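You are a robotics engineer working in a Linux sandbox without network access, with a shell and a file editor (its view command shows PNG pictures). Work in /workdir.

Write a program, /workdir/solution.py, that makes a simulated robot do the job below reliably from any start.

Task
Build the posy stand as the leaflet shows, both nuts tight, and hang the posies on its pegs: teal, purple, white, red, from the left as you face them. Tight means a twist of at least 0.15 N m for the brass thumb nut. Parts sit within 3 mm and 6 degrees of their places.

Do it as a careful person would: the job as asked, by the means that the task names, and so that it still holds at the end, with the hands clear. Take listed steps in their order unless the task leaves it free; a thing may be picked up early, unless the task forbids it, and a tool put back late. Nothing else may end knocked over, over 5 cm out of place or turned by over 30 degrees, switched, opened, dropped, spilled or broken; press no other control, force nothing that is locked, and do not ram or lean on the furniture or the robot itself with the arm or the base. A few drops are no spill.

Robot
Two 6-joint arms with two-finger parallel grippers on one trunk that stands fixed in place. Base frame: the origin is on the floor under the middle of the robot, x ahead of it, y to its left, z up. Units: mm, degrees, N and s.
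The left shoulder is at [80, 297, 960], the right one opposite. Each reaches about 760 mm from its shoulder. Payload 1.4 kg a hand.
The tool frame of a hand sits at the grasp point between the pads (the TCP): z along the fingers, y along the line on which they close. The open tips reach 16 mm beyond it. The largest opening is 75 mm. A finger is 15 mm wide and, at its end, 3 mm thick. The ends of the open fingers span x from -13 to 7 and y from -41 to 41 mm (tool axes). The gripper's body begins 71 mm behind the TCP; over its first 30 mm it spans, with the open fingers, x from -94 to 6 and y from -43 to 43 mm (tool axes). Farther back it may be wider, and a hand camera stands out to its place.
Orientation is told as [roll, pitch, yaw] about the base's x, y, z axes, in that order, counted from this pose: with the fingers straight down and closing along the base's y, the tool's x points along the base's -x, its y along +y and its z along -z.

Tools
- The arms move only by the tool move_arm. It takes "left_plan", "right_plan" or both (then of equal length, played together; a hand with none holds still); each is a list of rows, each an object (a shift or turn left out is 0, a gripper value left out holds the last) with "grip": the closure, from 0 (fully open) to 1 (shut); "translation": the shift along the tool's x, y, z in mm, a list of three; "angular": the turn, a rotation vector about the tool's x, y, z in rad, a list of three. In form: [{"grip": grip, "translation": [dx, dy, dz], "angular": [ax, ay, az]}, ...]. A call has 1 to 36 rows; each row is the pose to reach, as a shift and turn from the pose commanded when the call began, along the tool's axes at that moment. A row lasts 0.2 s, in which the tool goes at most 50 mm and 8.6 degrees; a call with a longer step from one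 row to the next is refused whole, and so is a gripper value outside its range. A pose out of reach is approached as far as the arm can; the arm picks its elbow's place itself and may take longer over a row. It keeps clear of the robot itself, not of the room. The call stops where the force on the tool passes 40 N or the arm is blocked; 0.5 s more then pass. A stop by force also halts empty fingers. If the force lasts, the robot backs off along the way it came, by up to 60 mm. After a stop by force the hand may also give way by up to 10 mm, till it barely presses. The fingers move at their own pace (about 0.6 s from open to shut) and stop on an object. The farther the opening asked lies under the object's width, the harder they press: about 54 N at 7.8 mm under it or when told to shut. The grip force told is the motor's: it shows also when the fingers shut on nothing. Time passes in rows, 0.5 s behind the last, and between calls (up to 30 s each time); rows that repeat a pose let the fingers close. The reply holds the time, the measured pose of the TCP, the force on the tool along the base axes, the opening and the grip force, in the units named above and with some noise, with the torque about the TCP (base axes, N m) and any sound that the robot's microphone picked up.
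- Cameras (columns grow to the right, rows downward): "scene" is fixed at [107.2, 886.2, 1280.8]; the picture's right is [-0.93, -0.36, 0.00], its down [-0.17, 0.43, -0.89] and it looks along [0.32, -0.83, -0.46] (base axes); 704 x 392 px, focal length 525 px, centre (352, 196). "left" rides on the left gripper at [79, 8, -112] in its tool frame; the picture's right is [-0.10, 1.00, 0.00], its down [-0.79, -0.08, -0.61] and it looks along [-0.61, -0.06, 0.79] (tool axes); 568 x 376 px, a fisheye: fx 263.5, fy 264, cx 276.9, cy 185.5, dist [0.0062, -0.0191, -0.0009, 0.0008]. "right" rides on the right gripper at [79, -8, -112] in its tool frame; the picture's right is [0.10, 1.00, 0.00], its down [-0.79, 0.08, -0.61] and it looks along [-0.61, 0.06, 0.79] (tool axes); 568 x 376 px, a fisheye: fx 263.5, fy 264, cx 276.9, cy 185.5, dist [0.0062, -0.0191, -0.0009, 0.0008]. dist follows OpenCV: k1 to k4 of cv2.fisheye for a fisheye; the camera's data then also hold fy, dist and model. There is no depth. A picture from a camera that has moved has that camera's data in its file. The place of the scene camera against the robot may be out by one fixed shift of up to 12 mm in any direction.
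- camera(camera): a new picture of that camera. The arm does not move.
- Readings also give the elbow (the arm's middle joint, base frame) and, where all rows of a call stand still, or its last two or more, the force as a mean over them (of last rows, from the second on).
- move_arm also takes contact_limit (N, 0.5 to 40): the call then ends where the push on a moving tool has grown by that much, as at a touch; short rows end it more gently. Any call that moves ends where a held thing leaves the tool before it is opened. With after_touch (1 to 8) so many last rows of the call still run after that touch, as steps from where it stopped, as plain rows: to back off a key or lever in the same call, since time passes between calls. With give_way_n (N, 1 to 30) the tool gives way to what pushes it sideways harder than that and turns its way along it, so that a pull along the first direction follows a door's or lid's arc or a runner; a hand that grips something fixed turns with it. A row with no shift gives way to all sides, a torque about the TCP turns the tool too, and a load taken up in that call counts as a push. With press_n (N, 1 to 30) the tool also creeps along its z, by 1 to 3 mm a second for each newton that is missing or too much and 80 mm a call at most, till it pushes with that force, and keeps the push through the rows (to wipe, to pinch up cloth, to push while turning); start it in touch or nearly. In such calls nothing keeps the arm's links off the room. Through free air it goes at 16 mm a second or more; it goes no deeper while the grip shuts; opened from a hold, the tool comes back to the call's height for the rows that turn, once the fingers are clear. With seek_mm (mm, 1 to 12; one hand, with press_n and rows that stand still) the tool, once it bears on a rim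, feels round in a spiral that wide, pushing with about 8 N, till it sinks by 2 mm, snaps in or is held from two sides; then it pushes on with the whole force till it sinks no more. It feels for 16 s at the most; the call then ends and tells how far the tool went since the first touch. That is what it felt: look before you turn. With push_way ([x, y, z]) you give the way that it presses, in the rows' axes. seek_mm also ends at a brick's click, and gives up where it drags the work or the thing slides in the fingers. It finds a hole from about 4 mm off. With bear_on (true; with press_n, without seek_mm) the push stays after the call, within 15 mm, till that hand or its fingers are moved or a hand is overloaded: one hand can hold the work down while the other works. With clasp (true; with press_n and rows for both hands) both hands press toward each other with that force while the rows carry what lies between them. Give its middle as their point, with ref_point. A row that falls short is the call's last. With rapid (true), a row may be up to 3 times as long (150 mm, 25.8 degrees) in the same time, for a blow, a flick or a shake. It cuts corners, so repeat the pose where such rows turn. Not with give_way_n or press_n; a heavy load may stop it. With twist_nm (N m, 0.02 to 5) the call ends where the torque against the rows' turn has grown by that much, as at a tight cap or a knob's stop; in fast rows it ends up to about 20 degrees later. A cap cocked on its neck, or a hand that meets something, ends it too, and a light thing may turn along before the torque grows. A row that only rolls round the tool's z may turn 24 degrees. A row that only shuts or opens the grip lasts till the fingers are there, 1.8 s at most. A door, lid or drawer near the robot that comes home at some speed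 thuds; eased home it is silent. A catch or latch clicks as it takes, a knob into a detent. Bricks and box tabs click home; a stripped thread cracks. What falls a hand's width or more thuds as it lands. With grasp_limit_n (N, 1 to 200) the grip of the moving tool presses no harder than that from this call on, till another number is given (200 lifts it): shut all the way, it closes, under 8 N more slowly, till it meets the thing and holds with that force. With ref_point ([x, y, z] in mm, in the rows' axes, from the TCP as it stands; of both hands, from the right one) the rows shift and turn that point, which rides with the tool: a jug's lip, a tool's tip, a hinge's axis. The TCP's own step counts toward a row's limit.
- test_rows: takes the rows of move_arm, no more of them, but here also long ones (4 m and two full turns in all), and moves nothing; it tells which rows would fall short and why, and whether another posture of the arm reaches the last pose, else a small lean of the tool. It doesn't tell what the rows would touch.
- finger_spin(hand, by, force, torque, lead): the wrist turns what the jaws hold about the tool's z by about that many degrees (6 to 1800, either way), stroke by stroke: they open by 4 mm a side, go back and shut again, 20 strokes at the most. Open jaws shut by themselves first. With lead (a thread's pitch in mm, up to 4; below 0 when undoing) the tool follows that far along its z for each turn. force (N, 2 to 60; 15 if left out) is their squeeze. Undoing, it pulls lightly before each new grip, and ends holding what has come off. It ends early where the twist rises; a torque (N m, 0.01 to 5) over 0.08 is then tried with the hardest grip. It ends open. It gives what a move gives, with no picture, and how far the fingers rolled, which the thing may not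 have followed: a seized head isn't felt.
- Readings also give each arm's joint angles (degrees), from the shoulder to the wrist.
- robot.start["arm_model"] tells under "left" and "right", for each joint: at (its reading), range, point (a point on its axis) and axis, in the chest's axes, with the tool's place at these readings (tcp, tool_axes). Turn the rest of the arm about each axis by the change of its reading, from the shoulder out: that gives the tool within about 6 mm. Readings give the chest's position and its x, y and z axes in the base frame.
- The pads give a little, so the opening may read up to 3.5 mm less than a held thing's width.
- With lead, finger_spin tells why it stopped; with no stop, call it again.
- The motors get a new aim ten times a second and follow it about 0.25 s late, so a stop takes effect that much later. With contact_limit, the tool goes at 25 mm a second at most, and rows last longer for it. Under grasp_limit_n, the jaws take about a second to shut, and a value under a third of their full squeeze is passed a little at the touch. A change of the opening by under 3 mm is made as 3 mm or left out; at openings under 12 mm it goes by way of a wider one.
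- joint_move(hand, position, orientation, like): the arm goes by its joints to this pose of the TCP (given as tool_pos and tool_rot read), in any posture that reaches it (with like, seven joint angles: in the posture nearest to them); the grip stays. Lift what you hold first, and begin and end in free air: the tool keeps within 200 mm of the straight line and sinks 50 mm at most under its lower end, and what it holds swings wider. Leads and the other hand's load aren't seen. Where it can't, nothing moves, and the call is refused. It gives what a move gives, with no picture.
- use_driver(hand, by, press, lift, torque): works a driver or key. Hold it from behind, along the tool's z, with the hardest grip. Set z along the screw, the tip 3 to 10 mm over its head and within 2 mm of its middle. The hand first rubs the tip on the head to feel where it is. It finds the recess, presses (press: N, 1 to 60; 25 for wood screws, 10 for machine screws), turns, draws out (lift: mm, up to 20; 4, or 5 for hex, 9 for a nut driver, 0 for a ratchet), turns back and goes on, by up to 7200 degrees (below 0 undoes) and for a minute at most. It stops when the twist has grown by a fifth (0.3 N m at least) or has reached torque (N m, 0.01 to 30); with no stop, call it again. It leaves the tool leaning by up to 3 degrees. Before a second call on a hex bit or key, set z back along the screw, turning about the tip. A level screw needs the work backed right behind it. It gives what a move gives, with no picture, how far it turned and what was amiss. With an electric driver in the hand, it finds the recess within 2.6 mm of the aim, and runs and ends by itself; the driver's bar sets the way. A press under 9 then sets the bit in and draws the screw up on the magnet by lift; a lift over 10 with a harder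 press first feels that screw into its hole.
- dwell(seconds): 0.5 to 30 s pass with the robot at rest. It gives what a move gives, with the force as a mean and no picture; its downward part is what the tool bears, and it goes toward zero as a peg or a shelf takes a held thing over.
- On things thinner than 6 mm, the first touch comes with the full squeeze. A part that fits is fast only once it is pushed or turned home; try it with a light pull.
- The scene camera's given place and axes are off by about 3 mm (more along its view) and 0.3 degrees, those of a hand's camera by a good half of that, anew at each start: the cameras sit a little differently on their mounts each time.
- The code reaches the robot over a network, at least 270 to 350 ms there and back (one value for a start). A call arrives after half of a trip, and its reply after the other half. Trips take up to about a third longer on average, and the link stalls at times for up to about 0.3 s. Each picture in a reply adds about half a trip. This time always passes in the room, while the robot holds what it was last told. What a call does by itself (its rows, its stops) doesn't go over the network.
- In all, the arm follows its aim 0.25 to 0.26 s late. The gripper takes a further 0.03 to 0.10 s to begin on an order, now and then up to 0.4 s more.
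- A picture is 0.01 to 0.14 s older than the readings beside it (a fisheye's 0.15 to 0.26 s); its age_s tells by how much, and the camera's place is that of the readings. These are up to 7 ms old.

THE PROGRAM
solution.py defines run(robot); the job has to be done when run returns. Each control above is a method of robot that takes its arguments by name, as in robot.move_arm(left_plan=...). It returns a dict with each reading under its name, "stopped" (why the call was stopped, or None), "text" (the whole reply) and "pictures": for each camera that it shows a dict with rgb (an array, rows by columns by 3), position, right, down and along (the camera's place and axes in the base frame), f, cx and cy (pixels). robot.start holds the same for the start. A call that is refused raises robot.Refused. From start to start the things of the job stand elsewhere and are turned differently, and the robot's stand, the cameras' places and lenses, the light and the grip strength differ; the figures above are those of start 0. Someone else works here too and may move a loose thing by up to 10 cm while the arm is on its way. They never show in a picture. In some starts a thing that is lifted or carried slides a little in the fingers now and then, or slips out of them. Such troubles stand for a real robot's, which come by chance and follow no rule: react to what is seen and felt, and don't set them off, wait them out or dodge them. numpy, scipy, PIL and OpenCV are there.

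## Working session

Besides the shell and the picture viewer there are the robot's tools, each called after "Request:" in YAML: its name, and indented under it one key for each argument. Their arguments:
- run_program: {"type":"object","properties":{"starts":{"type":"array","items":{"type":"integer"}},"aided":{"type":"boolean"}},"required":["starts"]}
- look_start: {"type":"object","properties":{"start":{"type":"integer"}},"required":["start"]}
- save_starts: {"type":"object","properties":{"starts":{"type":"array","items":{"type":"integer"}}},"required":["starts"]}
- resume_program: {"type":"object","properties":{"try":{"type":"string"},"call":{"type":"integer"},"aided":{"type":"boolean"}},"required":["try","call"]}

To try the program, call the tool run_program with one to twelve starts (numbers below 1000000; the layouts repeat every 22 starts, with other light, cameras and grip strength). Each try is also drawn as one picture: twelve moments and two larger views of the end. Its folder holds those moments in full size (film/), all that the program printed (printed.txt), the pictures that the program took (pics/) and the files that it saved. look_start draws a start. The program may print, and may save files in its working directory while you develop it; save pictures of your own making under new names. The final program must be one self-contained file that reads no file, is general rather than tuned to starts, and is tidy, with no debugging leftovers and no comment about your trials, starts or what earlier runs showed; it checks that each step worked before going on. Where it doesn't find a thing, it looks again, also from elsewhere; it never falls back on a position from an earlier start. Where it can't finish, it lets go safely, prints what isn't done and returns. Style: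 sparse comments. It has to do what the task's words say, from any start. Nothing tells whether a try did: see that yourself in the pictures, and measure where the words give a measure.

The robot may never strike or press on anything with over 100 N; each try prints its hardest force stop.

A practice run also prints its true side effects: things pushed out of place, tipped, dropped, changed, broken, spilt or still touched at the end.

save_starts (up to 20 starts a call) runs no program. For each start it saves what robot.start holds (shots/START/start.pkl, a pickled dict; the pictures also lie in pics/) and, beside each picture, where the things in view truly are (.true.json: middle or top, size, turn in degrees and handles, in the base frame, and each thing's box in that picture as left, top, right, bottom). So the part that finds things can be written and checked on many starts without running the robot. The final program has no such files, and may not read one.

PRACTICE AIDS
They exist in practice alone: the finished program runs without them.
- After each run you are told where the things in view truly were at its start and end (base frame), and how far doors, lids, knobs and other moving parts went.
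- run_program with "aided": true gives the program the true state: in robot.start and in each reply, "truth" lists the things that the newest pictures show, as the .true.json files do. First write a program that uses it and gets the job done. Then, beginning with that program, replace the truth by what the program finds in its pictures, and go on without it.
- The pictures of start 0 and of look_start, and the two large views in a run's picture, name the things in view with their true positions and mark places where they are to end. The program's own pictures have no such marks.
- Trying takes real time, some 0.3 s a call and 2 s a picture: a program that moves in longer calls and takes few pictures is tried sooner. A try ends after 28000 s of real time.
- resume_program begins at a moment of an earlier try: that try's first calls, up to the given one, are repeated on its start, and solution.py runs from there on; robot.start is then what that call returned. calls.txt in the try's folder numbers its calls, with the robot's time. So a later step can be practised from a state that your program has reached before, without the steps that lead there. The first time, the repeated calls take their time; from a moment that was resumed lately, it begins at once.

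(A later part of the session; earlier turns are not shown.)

```bash
cd /workdir/dev; wc -l src/*.py; cat src/h_job.py
```

```text
   183 src/a_geometry.py
   172 src/b_shapes.py
   213 src/c_vision.py
   199 src/d_filter.py
   252 src/e_search.py
   265 src/f_motion.py
   400 src/g_handling.py
   505 src/h_job.py
  2189 total


# The job

SIDE_HOLD = holds(POST, [88], [0], [21])[0]
SKEWS = np.array([0, -8, 8, -16, 16, -24, 24])
TWIST, FREE_RUN = 0.33, 1900
PLAY = {POST: scatter(0.3, 0.45), RAIL: scatter((1.5, 1.5, 0.3), (1, 0.1, 0.4)), NUT: scatter((0.3, 0.3, 0.8), 1),
        POSY: twists(shift(RING)) * scatter((1, 1, 4), (12, 4, 2))}


def socket(side, quarter=0):
    return shift(side * SPAN, 0, BASE_TOP - TENON) @ spin(Z, 90 * np.asarray(quarter)) @ spin(Y, -90)


def hook(peg, out=0.0, rise=0.0, skew=0.0):
    """Where a posy hangs in the rail's frame, drawn out along its peg and lifted."""
    on_peg = peg * X + (PEG_ROOT + PEG_TIP) / 2 + out * unit(PEG_TIP - PEG_ROOT)
    ring = on_peg + (rise - RING_RADIUS + RING_WIRE + 2) * Z
    return pose(p=ring) @ spin(Z, 90 + skew) @ spin(Y, -90) @ shift(-RING)


def awkwardness(T):
    """How far a place of the stand is from those where both arms work well; up to 1 will do."""
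    x, y = T[..., 0, 3], T[..., 1, 3]
    return np.max([np.abs(x - 453) / 20, np.abs(y - 55) / 80, np.abs(wrap(yaw_of(T) + 92 - 0.1 * y)) / 11], 0)


class Job(Handler):

    def __init__(self, robot):
        super().__init__(robot)
        self.planted, self.started, self.turned, self.tight = {}, {}, {}, set()
        self.slid, self.complete = 0, False

    def watch(self, arm, target, tools, elevation=35, skip=(), distance=(150, 230), slant=0.0):
        """Brings the other hand's camera to see the target from the side while this arm is at these poses."""
        other, tools = self.world.other(arm), np.array(tools)
        own = unit((carry(tools[-1], place(arm.camera.offset)) - target) * (1, 1, 0))

        def prefer(v):
            overlap = (unit(v * (1, 1, 0)) @ own) ** 2
            return -1.4 * np.abs(overlap - slant) - np.abs(np.arcsin(v[:, 2]) / DEG - elevation) / 50

        for farther in (1, 1.4, 1.9):
            T = self.viewpoint(other, target, prefer, farther * np.array(distance), self.reach(arm, tools), skip)
            if T is not None:
                with suppress(Setback):
                    self.grip(other, 0)
                    self.travel(other, T)
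                    return (other,)
        return ()

    def align(self, arm, target, point, watchers, within):
        """Settles a point of the held part where target() puts it, until the cameras agree."""
        part = arm.held
        for _ in range(3):
            self.settle(arm, target() @ inv(part.offset), within, carry(part.offset, point), 2)
            seen = self.sees(part, arm, *watchers) or self.check_hold(arm, *watchers)
            if seen and norm((carry(target(), point) - carry(part.pose, point))[:2]) < 1.3 * within:
                return

    def carry_to(self, arm, T, mm=5.0, press=0.0, point=(0, 0, 0), shake=1.0):
        """Moves the held part straight to T, pressing down with this point of it if that meets something."""
        self.line(arm, T @ inv(arm.held.offset), mm, (carry(T, point), -press * Z), shake)

    def unsettle(self, share=1.0):
        """Allows for a touch having shifted the base, or what sits on it within its play."""
        world = self.world
        world.base.loosen(share * scatter((0.7, 0.7, 0), (0, 0, 0.3)))
        for part in world.posts + [world.rail]:
            if part.parent is world.base:
                part.reset(world.base, part.local, PLAY[part.kind])

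    def insert(self, arm, above, point, watchers, within, press):
        """Lowers the held part until it enters; above(h) is its pose with that point h over the entry."""
        part = arm.held
        self.unsettle()
        self.check_hold(arm, *watchers)
        for attempt in range(12):
            aside = pose(p=carry(spin(Z, 137.5 * attempt), 0.65 * np.sqrt(max(attempt - 1, 0)) * X))
            self.align(arm, lambda: aside @ above(4.5), point, watchers, within)
            self.carry_to(arm, aside @ above(-7), 3, press, point)
            self.check_hold(arm, *watchers)
            if (carry(part.pose, point) - carry(above(0), point))[2] < -4:
                return
            self.carry_to(arm, aside @ above(7), shake=0)
            self.unsettle()
            self.sees(part, arm, *watchers)
        raise Setback("the %s won't go into its place" % part.name)

    def press_home(self, arm, seat, watchers):
        """The last few millimetres may be left to the part's weight."""
        part = arm.held
        for press, allowed in ((1, 1.5), (2, 2), (3, 8)):
            self.carry_to(arm, seat(), 4, press)
            self.check_hold(arm, *watchers)
            if (carry(part.pose, part.kind.cloud) - carry(seat(), part.kind.cloud))[:, 2].mean() < allowed:
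                return self.line(arm, arm.pose, shake=1.0)
        raise Setback("the %s sticks on its way home" % part.name)

    def mount(self, arm, parent, local, opening):
        """Lets go of the held part at its place on the stand."""
        part = arm.held
        self.let_go(arm, opening)
        part.reset(parent, local, PLAY[part.kind])

    def expect(self, arm, *parts):
        """Makes sure that fitted parts are in their places, looking from elsewhere if need be."""
        unseen = set(parts)
        if arm:
            unseen -= {p for p, seen in self.look(arm)[1].items() if seen}
        for part in parts:
            for attempt in range(5):
                if part in unseen:
                    self.unsettle(3 * attempt)
                    seen = self.inspect(carry(part.pose, part.kind.middle),
                                        lambda v: 0.5 * self.rng.random(len(v)) - v[:, 0],
                                        (170, 300), [part, self.world.rail])
                    unseen -= {p for p in seen if seen[p]}
            if part in unseen:
                part.lose()
                raise Setback("the %s isn't in its place" % part.name)

    def post_costs(self, arm, G, side, post):
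        """What it takes to set a post into a socket with this hold, for each of its four turns."""
        tools = raised(self.world.base.pose @ socket(side, range(4)) @ G, (0, 25, 55))
        return [cost + (cost < np.inf and self.tightness(arm, T, 40, self.obstacles(arm, [post]), 5))
                for cost, T in zip(strain(arm, tools), tools)]

    def post_options(self, post, side):
        return [(min(self.post_costs(arm, G, side, post)) + G[0, 3] / 200 - G[0, 2], arm, G)
                for arm in self.world.arms for G in holds(POST, (62, 76, 90), [0], (11, 16, 21, 26))]

    def plant_post(self, post, side):
        base = self.world.base
        arm = self.fetch(post, self.post_options(post, side))
        seat = socket(side, np.argmin(self.post_costs(arm, inv(post.offset), side, post)))

        def above(height):
            return shift(z=TENON + height) @ base.pose @ seat

        tools = np.array([above(35), above(-TENON), above(5)]) @ inv(post.offset)
        self.make_way(arm, tools)
        self.travel(arm, tools[0])
        with self.close_work(arm):
            watchers = self.watch(arm, carry(base.pose, (side * SPAN, 0, 45)), tools, skip=[post, base])
            self.insert(arm, above, (0, 0, 0), watchers, 1.3, 3.0)
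            self.press_home(arm, lambda: above(-TENON), watchers)
        self.mount(arm, base, seat, 45)
        self.planted[side] = post
        self.line(arm, arm.pose @ shift(z=-50))
        self.expect(arm, post)

    def slides(self):
        """Ways for the base to a good place, within the ground and past as few parts as can be."""
        base, rng, count = self.world.base, self.rng, 1500
        y = rng.uniform(5, 110, count)
        goals = np.c_[rng.uniform(442, 464, count), y]
        turn = wrap(0.1 * y - 92 + rng.uniform(-5, 5, count) - yaw_of(base.pose))
        turn -= 360 * np.sign(turn) * (np.abs(turn) > 130) * rng.integers(2, size=count)
        bulge = rng.normal(0, 1, (count, 1, 2)) * (15 + np.abs(turn) / 4)[:, None, None]
        s = np.linspace(0, 1, 31)[:, None]
        xy = place(base.pose)[:2] * (1 - s) + goals[:, None] * s + bulge * np.sin(np.pi * s)
        turns = spin(Z, yaw_of(base.pose) + turn[:, None] * s.T)
        extent = carry(turns, corners(BASE.solids[0]))[..., :2].max(-2)
        xy = np.minimum(np.maximum(xy, self.ground[0] + extent), self.ground[1] - extent - 5)
        paths = shift(xy[..., 0], xy[..., 1], TABLE) @ turns
        costs = awkwardness(paths[:, -1]) + np.abs(turn) / 200 + norm(np.diff(xy, axis=1), axis=-1).sum(1) / 300
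        for part in self.lying_parts():
            points = carry(part.pose, np.unique(part.kind.cloud * (1, 1, 0), axis=0))
            gaps = box_distance(carry(inv(paths[:, 2::2]), points)[..., :2], BASE.solids[0][:, :2])
            costs += 1.5 * (gaps.min((1, 2)) < 14)
        return paths[np.argsort(costs)]

    def lying_parts(self):
        return [p for p in self.world.parts if p.parent is None and p.kind is not BASE]

    def grabs(self, path):
        """Splits a way of the base into stretches (arm, side, seat, poses), each dragged in one hold."""
        choices, stretches, at = [], [], 0
        for arm, side, quarter in product(self.world.arms, (-1, 1), range(4)):
            tools = (path @ socket(side, quarter) @ SIDE_HOLD)[:, None] @ shift(z=np.array([0, -55]))
            choices.append((arm, side, socket(side, quarter), tools, np.r_[arm.room(tools).min(1), 0]))
        while at < len(path) - 1:
            best, most = None, at + 0.5
            for arm, side, seat, tools, room in choices:
                end = at - 1
                while room[end + 1] > 5 and self.tightness(
                        arm, tools[end + 1], 50, self.walls_and([(path[end + 1], FRAME[side < 0])]), 12) < np.inf:
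                    end += 1
                if end > at and end + min(room[at:end + 1].min(), 20) / 21 > most:
                    best, most = (arm, side, seat, path[at:end + 1]), end + min(room[at:end + 1].min(), 20) / 21
            if not best:
                return None
            stretches.append(best)
            at = int(most)
        return stretches

    def walls_and(self, things):
        return [(np.eye(4), wall) for wall in self.walls] + things

    def bring_base(self):
        """Clears a way and slides the base, by its posts, to where the arms can finish the stand."""
        rail = self.world.rail
        self.free_up(rail)
        for path in self.slides()[:200:8]:
            stretches = self.grabs(path)
            self.goal, self.reserved = path[-1], [(T, BASE.solids[0] + [[-4], [4]]) for T in path[::2]]
            try:
                if stretches and self.plan(rail, self.options(rail, path[-1])):
                    break
            except Setback:
                continue
        else:
            raise Setback("no way to bring the base within reach")
        for part in self.lying_parts():
            if self.in_the_way(part, self.reserved) or self.gets_hemmed_in(part):
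                self.make_ready(part, self.options(part, self.goal))
        for arm, side, seat, poses in stretches:
            self.drag(arm, self.planted[side], seat, poses)
        self.goal, self.reserved, self.slid = None, [], self.slid + 1

    def gets_hemmed_in(self, part):
        """Whether a hand can get at this part with ease now, but not once the stand is in its place."""
        later = self.obstacles(None, [part, self.world.base] + self.world.posts) + self.coming(part)
        handy = partial(self.graspable, part.kind, part.pose, effort=1.6)
        return not handy(later) and handy(self.obstacles(None, [part]))

    def drag(self, arm, post, seat, path):
        base = self.world.base
        post.reset(base, seat, PLAY[POST])
        self.park(self.world.other(arm))
        self.grip(arm, 50)
        self.travel(arm, post.pose @ SIDE_HOLD @ shift(z=-55))
        self.look(arm)
        self.settle(arm, post.pose @ SIDE_HOLD @ shift(z=-35), 1.5, tries=2)
        self.settle(arm, post.pose @ SIDE_HOLD, 1.2, tries=2)
        self.grip(arm, 0)
        hold = inv(base.pose) @ arm.pose
        self.curve(arm, path @ hold, 7, 2, (place(path[-1] @ hold), -0.5 * Z))
        self.line(arm, lying(BASE, arm.pose @ inv(hold)) @ hold, 4, shake=1.0)
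        self.grip(arm, 45)
        base.lay(arm.pose @ inv(hold), 4, 2)
        self.line(arm, arm.pose @ shift(z=-55))
        self.look(arm)

    def options(self, part, stand):
        """The holds (cost, arm, hold) in which a part can go onto the stand at this place."""
        if part.kind is RAIL:
            return self.rail_options(stand)
        if part.kind is POSY:
            return self.posy_options(stand, PEGS[COLOURS.index(part.name)])
        return [o for side in (-1, 1) for o in self.nut_options(carry(stand, (side * SPAN, 0, STUD_TOP)))]

    def rail_options(self, stand):
        frame = self.walls_and([(stand, b) for b in FRAME[:2]])
        return [(strain(arm, tools) + self.tightness(arm, tools, 45, frame, 4) + abs(G[0, 3]) / 150 + G[2, 2], arm, G)
                for arm in self.world.arms for G in holds(RAIL, (0, -60, 60), (0, 180), range(-15, -45, -5), 5)
                for tools in [raised(stand @ RAIL_SEAT @ G, (0, 35, 60))] if strain(arm, tools) < np.inf]

    def stud(self, side):
        return carry(self.planted[side].pose, STUD_TIP * X)

    def fit_rail(self):
        base, rail = self.world.base, self.world.rail
        arm = self.fetch(rail, self.options(rail, base.pose))
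        far = max((-1, 1), key=lambda side: norm(self.stud(side) - arm.chain.root))

        def above(side, height, other_height):
            end = self.stud(side) + height * Z
            along = unit(end - self.stud(-side) - other_height * Z) * side
            across = unit(np.cross(Z, along))
            return pose(np.c_[along, across, np.cross(along, across)], end - side * SPAN * along)

        tools = np.array([above(far, 25, 25), above(far, -35, -35), above(far, 0, 8)]) @ inv(rail.offset)
        self.make_way(arm, tools)
        self.travel(arm, tools[0])
        with self.close_work(arm):
            watchers = self.watch(arm, self.stud(far), tools, 15, [rail, self.planted[far]])
            self.insert(arm, lambda h: above(far, h, max(h + 10, 6)), far * SPAN * X, watchers, 1.0, 0.7)
            watchers = self.watch(arm, self.stud(-far), tools, 35, [rail, self.planted[-far]]) or watchers
            self.insert(arm, lambda h: above(-far, h, min(h - 6, -9)), -far * SPAN * X, watchers, 1.0, 0.7)
            self.press_home(arm, lambda: base.pose @ RAIL_SEAT, watchers)
        self.mount(arm, base, RAIL_SEAT, 42)
        self.line(arm, shift(z=10) @ arm.pose @ shift(z=-40))
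        self.expect(arm, rail)

    def sweep(self, arm, top, G):
        """The headings, in turning order, through which this hold can run a nut down from the stud's top."""
        yaws = np.arctan2(*(top - arm.chain.root)[1::-1]) / DEG + np.arange(100, -101, -4)
        good = arm.room(raised(pose(p=top) @ spin(Z, yaws) @ G, (-14, 10))).min(1) > 5
        middle = len(yaws) // 2
        return yaws[np.r_[np.cumprod(good[middle::-1])[:0:-1], np.cumprod(good[middle:])] > 0]

    def nut_options(self, top, headings=range(0, 360, 10)):
        options = []
        for arm, pitch in product(self.world.arms, range(-15, -41, -5)):
            span = len(self.sweep(arm, top, holds(NUT, [0], [0], [pitch])[0]))
            options += [(3.5 - span / 10 - pitch / 30, arm, G) for G in holds(NUT, [0], headings, [pitch]) if span > 15]
        return options

    def start_nut(self, nut, side):
        """Slips a nut over a stud, down to where the thread begins."""
        post = self.planted[side]
        arm = self.fetch(nut, self.nut_options(self.stud(side)))
        heading = yaw_of(inv(nut.offset) @ spin(Y, 180))
        yaws = self.sweep(arm, self.stud(side), spin(Z, -heading) @ inv(nut.offset))
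        if len(yaws) < 8:
            raise Setback("the nut lies askew in the fingers")

        def above(height):
            return pose(p=self.stud(side) + height * Z) @ spin(Z, np.median(yaws) - heading)

        tools = np.array([above(22), above(0)]) @ inv(nut.offset)
        self.make_way(arm, tools)
        self.travel(arm, tools[0])
        with self.close_work(arm):
            watchers = self.watch(arm, self.stud(side), tools, 10, [post, self.world.rail])
            self.insert(arm, above, (0, 0, 0), watchers, 0.8, 0.5)
            self.line(arm, arm.pose, shake=1.0)
        self.mount(arm, post, shift(STUD_TIP - 7) @ spin(Y, 90), 40)
        self.started[side], self.turned[nut] = nut, 0
        self.line(arm, shift(z=25) @ arm.pose)
        self.expect(arm, nut)

    def tighten(self, nut, side):
        """Runs a nut down in long, light strokes and, near its seat, draws it up in small steps."""
        _, arm, G = min(self.nut_options(self.stud(side), [0]), key=lambda o: o[0], default=(0, None, 0))
        if not arm:
            raise DeadEnd("the nut is out of reach")
        yaws = self.sweep(arm, self.stud(side), G)

        def tools(yaw, lift=0):
            return shift(z=lift) @ pose(p=place(nut.pose)) @ spin(Z, yaw) @ G

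        def height():
            return nut.offset[0, 3] - SHOULDER - RAIL_TOP

        def swing_back(lift, looking):
            """Looks from both ends of the stroke fix the nut's place."""
            if looking:
                self.unsettle(2)
                nut.reset(nut.parent, shift(nut.offset[0, 3]) @ spin(Y, 90), PLAY[NUT])
                self.look(arm)
            self.curve(arm, tools(yaws[::-1], lift), 24, 7.5, shake=1.0)
            if looking:
                self.look(arm)
            if norm(place(arm.pose - tools(yaws[0]))) > 1.8:
                self.settle(arm, tools(yaws[0]), 1.5, tries=2)

        self.park(self.world.other(arm))
        self.grip(arm, 40)
        self.travel(arm, tools(yaws[-1], 25))
        with self.close_work(arm):
            swing_back(15, True)
            for stroke in range(int(3600 / np.ptp(yaws))):
                push = (place(nut.pose), -1.0 * Z * (height() > 4.5))
                if height() > 1 and self.turned[nut] < FREE_RUN:
                    self.turned[nut] += np.ptp(yaws)
                    self.pinch(arm, 20)
                    self.curve(arm, tools(yaws), 20, 7, push)
                elif self.draw_up(arm, tools(np.arange(yaws[0], yaws[-1], -1)), push):
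                    break
                nut.local = shift(-np.clip(height(), 0, np.ptp(yaws) / 360)) @ nut.local
                self.grip(arm, 40)
                swing_back(0, stroke % 3 == 2)
            else:
                raise Setback("the nut doesn't get tight")
        self.grip(arm, 44)
        self.line(arm, shift(z=25) @ arm.pose)
        self.unsettle(6)
        nut.loosen(PLAY[NUT])
        self.expect(arm, nut)
        if height() > 1.5:
            raise Setback("the nut binds above its seat")
        self.tight.add(nut)

    def pinch(self, arm, force):
        self.grip(arm, 0, force)
        if abs(arm.opening - NUT.width + 1) > 3.5:
            raise Setback("missed the nut on its stud")

    def draw_up(self, arm, tools, push):
        """Steps through poses a degree apart, with the hardest grip, until the twist is well over what is asked."""
        self.pinch(arm, 200)
        at = 8
        while at < len(tools):
            self.line(arm, tools[at], push=push)
            if arm.twist > TWIST:
                return True
            at += 3 if arm.twist > TWIST / 2 else 8
        return False

    def posy_costs(self, arm, G, stand, peg):
        """What it takes to hang a posy with this hold, for each of the SKEWS."""
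        tools = stand @ RAIL_SEAT @ np.stack([hook(peg, out, 6, SKEWS) for out in (0, 30, 60)], 1) @ G
        frame = self.walls_and([(stand, b) for b in FRAME[:2] + [RAIL.solids[0] + place(RAIL_SEAT)]])
        return [cost + abs(skew) / 6 + (cost < np.inf and self.tightness(arm, T, 30, frame, 4))
                for cost, skew, T in zip(strain(arm, tools), SKEWS, tools)]

    def posy_options(self, stand, peg):
        return [(min(self.posy_costs(arm, G, stand, peg)), arm, G)
                for arm in self.world.arms for G in holds(POSY, [19], [0], range(-10, 26, 5))]

    def hang(self, posy, peg):
        base, rail = self.world.base, self.world.rail
        arm = self.fetch(posy, self.posy_options(base.pose, peg))
        skew = SKEWS[np.argmin(self.posy_costs(arm, inv(posy.offset), base.pose, peg))]

        def before(out, rise=6):
            return rail.pose @ hook(peg, out, rise, skew)

        tools = np.array([before(0), before(55), before(30)]) @ inv(posy.offset)
        self.make_way(arm, tools)
        self.travel(arm, tools[1])
        with self.close_work(arm):
            for elevation in (25, 50):
                watchers = self.watch(arm, carry(before(35), RING * X), tools, elevation, [posy, rail], (170, 280), 0.3)
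                if self.check_hold(arm, *watchers):
                    break
            self.align(arm, lambda: before(30), RING * X, watchers, 2.0)
            self.carry_to(arm, before(0), 5)
            self.settle(arm, before(0, 1) @ inv(posy.offset), 1.2, carry(posy.offset, RING * X), 2)
        self.mount(arm, rail, hook(peg), 30)
        self.line(arm, before(55, 1) @ inv(before(0, 1)) @ arm.pose)
        self.expect(arm, posy)

    def loose(self, parts):
        return [p for p in parts if not p.rides_on(self.world.base)]

    def review(self):
        """Looks over all that is fitted."""
        self.expect(None, *[p for p in self.world.parts if p.rides_on(self.world.base)])

    def final_check(self):
        self.review()
        self.complete = True

    def next_step(self):
        """The first step of the leaflet that isn't done yet, with its arguments."""
        world, base = self.world, self.world.base
        self.planted, self.started = ({side: p for side, p in fitted.items() if not self.loose([p])}
                                      for fitted in (self.planted, self.started))
        self.tight &= set(self.started.values())
        for side in sorted((-1, 1), key=lambda s: carry(base.pose, s * SPAN * X)[1]):
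            if side not in self.planted:
                return self.plant_post, min(self.loose(world.posts), key=lambda p: p.pose[0, 3]), side
        if self.loose([world.rail]):
            return (self.bring_base,) if awkwardness(base.pose) > 1 + 0.1 * self.slid else (self.fit_rail,)
        for side in (1, -1):
            if side not in self.started:
                return self.start_nut, min(self.loose(world.nuts), key=lambda p: p.pose[1, 3]), side
            if self.started[side] not in self.tight:
                return self.tighten, self.started[side], side
        for posy, peg in zip(world.posies, PEGS):
            if self.loose([posy]):
                return self.hang, posy, peg
        return (self.final_check,)

    def empty_hands(self):
        for arm in self.world.arms:
            if arm.held:
                self.lay_aside(arm)

    def work(self):
        """Takes step after step; after a setback it first empties the hands and takes stock."""
        while self.setbacks < 25:
            try:
                self.empty_hands()
                if self.ground is None:
                    self.survey()
                self.find(self.world.base)
                self.review()
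                while not self.complete:
                    for part in self.world.parts:
                        self.find(part)
                    step, *arguments = self.next_step()
                    step(*arguments)
                return
            except (Setback, ValueError) as setback:
                print("Setback:", setback)
                self.goal, self.reserved, self.setbacks = None, [], self.setbacks + 1
        raise DeadEnd("too many setbacks")

    def withdraw(self):
        for action in [self.empty_hands] * 2 + [partial(self.park, arm) for arm in self.world.arms] * 2:
            with suppress(Setback):
                action()

    def unfinished(self):
        world = self.world
        return (["the %s isn't on the stand" % p.name for p in self.loose(world.parts[1:])]
                + ["a nut isn't tight" for nut in world.nuts if nut not in self.tight])


def run(robot):
    job = Job(robot)
    try:
        job.work()
        print("The stand is built and the posies hang on it.")
    except DeadEnd as reason:
        print("Stopped: %s. Not done: %s." % (reason, "; ".join(job.unfinished()) or "the final check"))
    finally:
        job.withdraw()
```

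```bash
cd /workdir/dev; cat src/g_handling.py
```

```text
# Picking and placing

HOVER, EASY_REACH = 45.0, np.array([380, 40])
# Place, yaw and pitch of the holds on a posy's stem that keep the fingers off its leaves and its ring.
STEM_HOLDS = ((14, 0, 36), (19, 0, 28), (22, 0, 15), (23, 0, 0), (25, 0, -14), (27, 0, -30), (29, 0, -43), (30, 0, -49),
              (31, 180, 15), (28, 180, 0), (25, 180, -14), (23, 180, -30), (22, 180, -43), (21, 180, -49))


def fingertips(kind):
    return np.vstack([finger(side, kind.width + 9, FINGER[:1]) for side in (-1, 1)])


def holds(kind, places, yaws, pitches, tip=3.5, rolls=(0,)):
    """Tool poses in the frame of a lying part, with the fingertips this high over the table."""
    x, *turns = grid(places, yaws, pitches, rolls).T
    R = hand_pose((0, 0, 0), *turns)
    pad, lowest = carry(R, (-2, 0, 12)), carry(R, fingertips(kind))[..., 2].min(1)
    return shift(x - pad[:, 0], -pad[:, 1], tip - kind.rest - lowest) @ R


def any_holds(kind):
    """Costs and holds for merely moving a part."""
    if kind is POSY:
        G = np.vstack([holds(kind, *hold, rolls=(0, -18, 18)) for hold in STEM_HOLDS])
    else:
        G = holds(kind, {POST: (50, 80, 110, 140), RAIL: (0, -60, 60, -120, 120), NUT: 0}[kind],
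                  range(0, 360, 20 if kind is NUT else 180), (41, 36, 28, 15, 0, -14, -30, -43, -49))
    lever = np.abs(G[:, 0, 3] - kind.middle[0])
    return lever / 300 + 1.5 * (lever > 90) + 0.5 * np.abs(G[:, 2, 2] + 0.98) + 5 * np.abs(G[:, 2, 1]), G


def strain(arm, tools):
    """A cost for how near the arm comes to its limits over each series of poses."""
    room = arm.room(tools).min(-1)
    return np.where(room > 3.5, 1 - np.minimum(room, 16) / 16, np.inf)


def cheapest(moves, ends, stop):
    """The cheapest series of (spot, way) from spot 0, where each way takes a part up and puts it down."""
    so_far, links, best, least = np.r_[0, stop[1:] + np.inf], [], [], np.inf
    for _ in range(4):
        total = so_far[:, None] + ends
        if total.min() < least:
            least, (spot, way) = total.min(), np.unravel_index(total.argmin(), total.shape)
            best = [(spot, moves.shape[1] + way)]
            for sources, ways in links[::-1]:
                way = ways[spot]
                best[:0], spot = [(sources[way], way), (spot, way)], sources[way]
        taken = so_far[:, None] + moves
        put = taken.min(0) + moves
        links.append((taken.argmin(0), put.argmin(1)))
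        so_far = put.min(1) + stop
    return best


def raised(T, heights):
    """Each of the poses T at each of these heights above it."""
    return shift(z=np.array(heights, float)) @ T[..., None, :, :]


class Handler(Rig):
    """Finds, picks up and moves the parts."""

    def __init__(self, robot):
        super().__init__(robot)
        self.ground, self.goal, self.reserved, self.setbacks = None, None, [], 0

    def survey(self):
        world = self.world
        for arm in world.arms:
            self.park(arm)
            self.grip(arm, 0)
            arm.camera.local = inv(arm.chain.tool(arm.q)) @ camera_pose(self.picture(arm))
        views = [((340, 170, 1040), -20, -20, 0), ((400, 110, 1000), -35, -25, 15), ((330, 120, 930), 25, -25, -10),
                 ((400, 120, 900), -80, -10, 0), ((400, 150, 920), -20, -55, -15), ((330, 200, 890), -35, 8, 0)]
        for arm in world.arms:
            for (x, y, z), yaw, pitch, roll in views:
                self.travel(arm, hand_pose((x, y * arm.side, z), yaw * arm.side, pitch, roll * arm.side))
                self.look(arm)
            self.park(arm)
        for part in world.parts:
            self.find(part)
        self.bound_ground()

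    def bound_ground(self):
        """Keeps the work to the stretch of table on which the parts lie."""
        world = self.world
        ends = np.vstack([carry(p.pose, p.kind.cloud) for p in world.parts])
        back = carry(world.base.pose, BASE.cloud)[:, 0].max()
        self.ground = box((max(185, ends[:, 0].min()), ends[:, 1].min() - 5), (back + 10, ends[:, 1].max() + 45))
        # The leaflet leans back behind the base.
        self.walls.append(box((back + 80, world.base.pose[1, 3] - 330, 800), (1200, 1200, 1020)))

    def find(self, part):
        """Looks for a missing part wherever it is likeliest to be, and then again from another side."""
        while not part.sure:
            part.searches += 1
            if part.searches > 40:
                raise DeadEnd("can't find the " + part.name)
            if part.known and part.searches % 5:
                spot, near = carry(part.pose, part.kind.centre), 150 + part.kind.length / 3
                before = unit(part.seen_from - spot)
                self.inspect(spot, lambda v: -2 * np.abs(v[:, 2] - 0.7) - 2 * ramp(v @ before, 0.85, 0.97),
                             (near, near + 100), [part])
            else:
                part.lose()
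                spot = max(part.PLACES, key=lambda p: part.odds @ part.near(p, 50))
                part.odds *= 1 - 0.4 * part.near(spot, 60)
                if part.kind is BASE:
                    self.inspect(spot, lambda v: -2 * np.abs(v[:, 2] - 0.5), (300, 420), self.world.parts)
                else:
                    self.inspect(spot, lambda v: v[:, 2], (230, 350))

    def inspect(self, target, prefer, distance, skip=()):
        """Looks at a point with whichever free hand gets the better view."""
        rng = self.rng
        for arm in sorted(self.world.arms, key=lambda a: rng.normal(0, 60) - target[1] * a.side):
            other = self.world.other(arm)
            if not arm.held:
                if not other.held:
                    self.park(other)
                T = self.viewpoint(arm, target, lambda v: prefer(v) + 0.5 * rng.random(len(v)), distance, skip=skip)
                if T is not None:
                    self.grip(arm, 0)
                    self.travel(arm, T)
                    return self.look(arm)[1]
        return {}

    def tightness(self, arm, tools, opening, obstacles, least=1.5):
        """A cost for how near the arm comes to things at these poses, and to where it has had a mishap."""
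        q, room = arm.joints(tools)
        clear = self.clearance(arm, q, opening, None, obstacles, True) - least
        if clear.min() < 0 or room.min() < 1:
            return np.inf
        repeats = sum(np.any(np.less(gap(T, tools), [[30], [20]]).all(0)) for owner, T in self.mishaps if owner is arm)
        return ramp(clear.min(), 4, 0) + 2 * ramp(clear[-1], 16, 0) + repeats

    def spots(self, part):
        """Free places on the table for a part, with the room around each: now, and off what is reserved."""
        cells = grid(*(np.arange(lo, hi, 4) for lo, hi in self.ground.T), [TABLE + 12])
        count, kind = 30000 if part.kind in (POST, RAIL) else 3000, part.kind
        rng = np.random.default_rng(self.setbacks)
        xy = rng.uniform(*self.ground, (count, 2))
        poses = shift(*xy.T, TABLE + kind.rest) @ spin(Z, rng.uniform(-180, 180, count))
        points = carry(poses, np.unique(kind.cloud * (1, 1, 0), axis=0))[..., :2]
        space, rooms = np.minimum(20 - box_distance(cells[:, :2], self.ground), 40), []
        for things in (self.obstacles(None, [part]), self.reserved):
            for T, bounds in things:
                space = np.minimum(space, box_distance(carry(inv(T), cells), bounds))
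            plan = np.pad(space.reshape(len(np.unique(cells[:, 0])), -1), 1)
            index = np.clip(np.int32((points - self.ground[0]) / 4 + 1.5), 0, np.array(plan.shape) - 1)
            rooms.append(plan[index[..., 0], index[..., 1]].min(1))
        chosen = np.union1d(*(np.flatnonzero(room > 16)[:800] for room in rooms))
        return poses[chosen], rooms[0][chosen], rooms[1][chosen]

    def in_the_way(self, part, things):
        points = carry(part.pose, part.kind.cloud)
        return any(box_distance(carry(inv(T), points), bounds).min() < 10 for T, bounds in things)

    def plan(self, part, options):
        """The first of the fewest and easiest moves that end with a part taken by one of the options.

        An option is a cost, an arm and a hold. Gives arm, hold and where to put the part (None: keep it).
        """
        kind, obstacles = part.kind, self.obstacles(None, [part])
        poses, room, lasting = self.spots(part)
        distance, angle = gap(part.pose, poses)
        stop = np.r_[np.inf, 3 - room / 40 + distance / 700 + angle / 300 * (kind is not NUT)]
        stay = np.where(np.r_[not self.in_the_way(part, self.reserved), lasting > 16], 0, np.inf)
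        poses = np.concatenate([part.pose[None], poses])
        ways = [(cost, arm, G) for arm in self.world.arms for cost, G in zip(*any_holds(kind))]
        moves, ways, whim = len(ways), ways + options, min(0.15 * self.setbacks, 1)
        costs = np.array([cost + self.rng.uniform(0, whim) + strain(arm, raised(poses @ G, (0, HOVER)))
                          for cost, arm, G in ways]).T
        costs[:, moves:] += stay[:, None]
        checked, fresh = set(), [(0, way) for way in np.flatnonzero(costs[0] < np.inf)]
        for _ in range(400):
            for spot, way in fresh:
                _, arm, G = ways[way]
                tight = self.tightness(arm, raised(poses[spot] @ G, (0, 20, HOVER)), kind.width + 9,
                                       obstacles + (self.coming(part) if way >= moves else []))
                costs[spot, way] += tight
                if spot and tight > 0.5:
                    distance, angle = gap(poses[spot], poses[1:])
                    costs[1:, way] += 0.3 * ((distance < 40) & (angle < 30))
                    stop[1:] += 0.03 * (distance < 40)
            checked.update(fresh)
            steps = cheapest(costs[:, :moves], costs[:, moves:], stop)
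            fresh = [step for step in steps if step not in checked]
            if not steps:
                break
            if not fresh:
                return (*ways[steps[0][1]][1:], poses[steps[1][0]] if len(steps) > 1 else None)
        raise Setback("can't get a good hold on the " + part.name)

    def plan_turn(self, part):
        """Arm, hold and pose of release that tip a part toward upright by up to a quarter turn, or just move it."""
        kind, P, rng, count = part.kind, part.pose, self.rng, 6000
        obstacles, (spots, room, _) = self.obstacles(None, [part]), self.spots(part)
        chosen = rng.integers(len(spots), size=count)
        turn = rng.uniform(66 if kind is NUT else 48, 90, count) * (rng.random(count) < 0.9)
        heading = np.arctan2(-P[0, 2], P[1, 2]) / DEG + (P[2, 2] < -0.7) * rng.uniform(0, 360, count)
        frame = pose(p=carry(P, kind.centre)) @ spin(Z, heading if kind is NUT else np.full(count, yaw_of(P)))
        hand = hand_pose((0, 0, 0), 90 * (kind is NUT) + 180 * rng.integers(2, size=count), rng.uniform(-50, 44, count))
        G = inv(P) @ frame @ hand @ shift(1, 0, -14)
        ends = spots[chosen] @ spin(X, turn) @ inv(frame) @ P
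        lowest = np.c_[carry(ends, kind.cloud)[..., 2], carry(ends @ G, fingertips(kind))[..., 2] - 2].min(1)
        ends = shift(z=TABLE - lowest) @ ends
        tools = np.concatenate([raised(T @ G, (0, 20, HOVER)) for T in (P, ends)], 1)
        leeway = room[chosen] + np.minimum(-box_distance(place(ends)[:, :2], self.ground), 60)
        gain = turn / 15 + leeway / (20 if kind is NUT else 60) - gap(P, ends)[0] / 200
        costs = [strain(arm, tools) for arm in self.world.arms] - gain
        for a, i in zip(*np.unravel_index(np.argsort(costs, None)[:1500], costs.shape)):
            arm = self.world.arms[a]
            if (costs[a, i] < np.inf and self.tightness(arm, tools[i], kind.width + 9, obstacles) < np.inf
                    and self.graspable(kind, spots[chosen[i]], obstacles, 1.3)):
                return arm, G[i], ends[i]
        return None

    def coming(self, part):
        """What will stand in the room by the time that this part is needed."""
        return [] if self.goal is None else [(self.goal, b) for b in FRAME[:{RAIL: 2, POSY: 4}.get(part.kind, 3)]]

    def graspable(self, kind, at, obstacles, effort=np.inf):
        return any(strain(arm, T) < 0.4 * effort and self.tightness(arm, T, kind.width + 9, obstacles) < effort
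                   for arm in self.world.arms for T in raised(at @ any_holds(kind)[1], (0, 20, HOVER)))

    def free_up(self, part):
        """Gets a part to lie the right way up where a hand can take it."""
        for _ in range(8):
            self.find(part)
            wrong_way = upset(part.kind, part.pose)
            if not wrong_way and self.graspable(part.kind, part.pose, self.obstacles(None, [part])):
                return
            turn = wrong_way and self.plan_turn(part)
            if turn:
                self.move(part, *turn)
            else:
                self.tease_out(part)
        raise Setback("can't get at the " + part.name)

    def make_ready(self, part, options):
        """Moves a part until it lies clear and one of the options can take it. Gives that arm and hold."""
        for _ in range(6):
            self.free_up(part)
            arm, G, T = self.plan(part, options)
            if T is None:
                return arm, G
            self.move(part, arm, G, T)
        raise Setback("can't get a good hold on the " + part.name)

    def move(self, part, arm, G, T):
        self.pick(arm, part, G)
        self.put_down(arm, T)

    def plan_shove(self, part):
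        """Arm and poses in which its shut fingertips move a part: from behind it, or else pressing on it."""
        kind, rng, count = part.kind, self.rng, 6000
        obstacles, centre = self.obstacles(None, [part]), carry(part.pose, kind.centre)
        ways, behind = carry(spin(Z, rng.uniform(0, 360, count)), X), rng.random(count) < 0.7
        moved = carry(part.pose, kind.cloud[::3]) + np.multiply.outer([7, 18, 35], ways)[:, :, None]
        room = np.min([box_distance(carry(inv(T), moved), bounds).min(-1) for T, bounds in obstacles], 0)
        along = rng.uniform(*kind.solids[0][:, 0] + (9, -9), count) - kind.centre[0]
        along *= rng.random(count) < 0.7
        run_up = behind * rng.uniform(18, 55, count)
        tips = centre + np.outer(along, part.pose[:3, 0]) - run_up[:, None] * ways
        tips[:, 2] = np.where(behind, TABLE + 6, tips[:, 2] + kind.width / 2)
        start = hand_pose(tips, *rng.uniform((-180, -50, -20), (180, 20, 20), (count, 3)).T) @ shift(1, 0, -16)
        end = pose(p=np.maximum(run_up + 20, 35)[:, None] * ways) @ start
        tools = np.concatenate([raised(start, (HOVER, 0)), raised(end, (0, HOVER))], 1)
        inward = ways[:, :2] @ (EASY_REACH - centre[:2])
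        gain = (np.minimum(room, 25).sum(0) / 10 + inward / 60 + 4 * behind - 3 * start[:, 2, 2]
                - 3 * np.abs(along) / kind.length)
        costs = [strain(arm, tools) for arm in self.world.arms] - gain + run_up / 30
        for a, i in zip(*np.unravel_index(np.argsort(costs, None), costs.shape)):
            arm = self.world.arms[a]
            landing = self.obstacles(None) if behind[i] else obstacles
            if costs[a, i] < np.inf and all(self.tightness(arm, T, 0, things) < np.inf
                                            for T, things in ((tools[i, :2], landing), (tools[i, 2:], obstacles))):
                return arm, tools[i], 0 if behind[i] else 3
        part.lose()
        raise Setback("can't get at the " + part.name)

    def tease_out(self, part):
        """Shoves a part that no hold can get at into the open."""
        (arm, tools, press), before = self.plan_shove(part), carry(part.pose, part.kind.centre)
        self.make_way(arm, tools)
        self.grip(arm, 0)
        self.travel(arm, tools[0])
        self.confirm(arm, part)
        tools = pose(p=(carry(part.pose, part.kind.centre) - before) * (1, 1, 0)) @ tools
        with self.close_work(arm):
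            self.settle(arm, shift(z=12) @ tools[1], 1.5, tries=2)
            for T in shift(z=-2 * press) @ tools[1:3]:
                self.line(arm, T, 4, (place(T), -press * Z))
        self.line(arm, shift(z=HOVER) @ arm.pose)
        part.lose()

    def fetch(self, part, options):
        arm, G = self.make_ready(part, options)
        self.pick(arm, part, G)
        return arm

    def make_way(self, arm, tools):
        """Parks the other arm if it is near any of these poses."""
        other = self.world.other(arm)
        points, radii = self.body(arm, through(arm.q, *self.reach(arm, tools)), 40, self.load_of(arm))
        if self.apart(points, radii, other, other.q).min() < 50:
            self.park(other)

    def confirm(self, arm, part):
        """Measures a lying part from close by, with a second look from higher up if in doubt."""
        start = arm.pose
        for height in (0, 50):
            if height and arm.room(shift(z=height) @ start) > 2:
                self.travel(arm, shift(z=height) @ start)
            part.loosen(level(part.kind, part.pose) * scatter((2.5, 2.5, 0), (0, 0, 2)))
            view, seen = self.look(arm)
            if seen[part]:
                return
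        part.lose()
        self.world.search(view, arm, [part])
        raise Setback("the %s isn't where it was" % part.name)

    def pick(self, arm, part, G):
        width = part.kind.width
        self.make_way(arm, raised(part.pose @ G, (HOVER, 0)))
        q = self.reach(arm, raised(part.pose @ G, (0, 20)))
        opening = next(width + extra for extra in (22, 16, 12, 9) if extra == 9 or self.clearance(
            arm, q, width + extra, None, self.obstacles(arm, [part]), True).min() > min(extra / 4, 5))
        self.grip(arm, max(opening, 45))
        self.travel(arm, shift(z=HOVER) @ part.pose @ G)
        self.confirm(arm, part)
        self.grip(arm, opening)
        with self.close_work(arm):
            self.settle(arm, shift(z=28) @ part.pose @ G, 1.5, tries=2)
            self.settle(arm, part.pose @ G, 1.0, tries=2)
            self.grip(arm, 0)
            if abs(arm.opening - width + 1) > 3.5:
                part.lose()
                raise Setback("missed the " + part.name)
        self.seize(arm, part, G)
        self.line(arm, shift(z=HOVER) @ arm.pose, 10)

    def seize(self, arm, part, G):
        """The pads centre and square the part; it stays as it lay along them."""
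        part.lay_as = inv(lying(part.kind, part.pose)) @ part.pose if upset(part.kind, part.pose) else np.eye(4)
        d = nudge_of(inv(arm.pose) @ part.pose @ G) * (1, 0, 1, 0, 1, 0)
        local = nudge(d) @ inv(G)
        play = scatter((1.5, 0.4, 1.5), (0.6, 1.5, 0.6) if part.kind in (POST, RAIL) else (3, 3, 3))
        part.reset(arm, local, twists(inv(local)) * play)
        arm.held = part

    def check_hold(self, arm, *watchers):
        """Measures anew how the part lies in the fingers, as it may have slid."""
        part = arm.held
        for width in (1, 2.5):
            part.loosen(width * twists(inv(part.offset)) * scatter((2, 0.05, 2), (0.1, 3, 0.1)))
            if self.sees(part, arm, *watchers):
                return True
        return False

    def sees(self, part, *eyes):
        return any([self.look(eye)[1].get(part) for eye in eyes])

    def put_down(self, arm, T):
        part = arm.held
        self.make_way(arm, raised(T @ inv(part.offset), (HOVER, 0)))
        self.travel(arm, shift(z=HOVER) @ T @ inv(part.offset))
        seen, flat = self.check_hold(arm), T[2, 2] > 0.9999
        with self.close_work(arm):
            self.line(arm, shift(z=8) @ T @ inv(part.offset))
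            self.line(arm, shift(z=-2) @ T @ inv(part.offset), 4)
        self.let_go(arm, part.kind.width + (12 if flat else 9))
        part.lay(part.pose, 2, 2)
        if not (seen and flat):
            part.lose()
        if not flat:
            self.line(arm, arm.pose @ shift(z=-25), 5)
        self.line(arm, shift(z=HOVER) @ arm.pose)

    def lay_aside(self, arm):
        """Puts the held part, the way up that it lay, on the nearest free place where it can be taken again."""
        part, obstacles = arm.held, self.obstacles(arm)
        spots, room, _ = self.spots(part)
        poses = spots @ part.lay_as
        distance, angle = gap(part.pose, poses)
        tools = raised(poses @ inv(part.offset), (0, 20, HOVER))
        costs = strain(arm, tools) - room / 40 + distance / 300 + angle / 200
        for i in np.argsort(costs)[:300]:
            if (costs[i] + self.tightness(arm, tools[i], part.kind.width + 12, obstacles, -3) < np.inf
                    and self.graspable(part.kind, spots[i], obstacles)):
                return self.put_down(arm, poses[i])
        raise Setback("no place to put the %s down" % part.name)

    def let_go(self, arm, opening):
        arm.held = None
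        self.grip(arm, opening)
```

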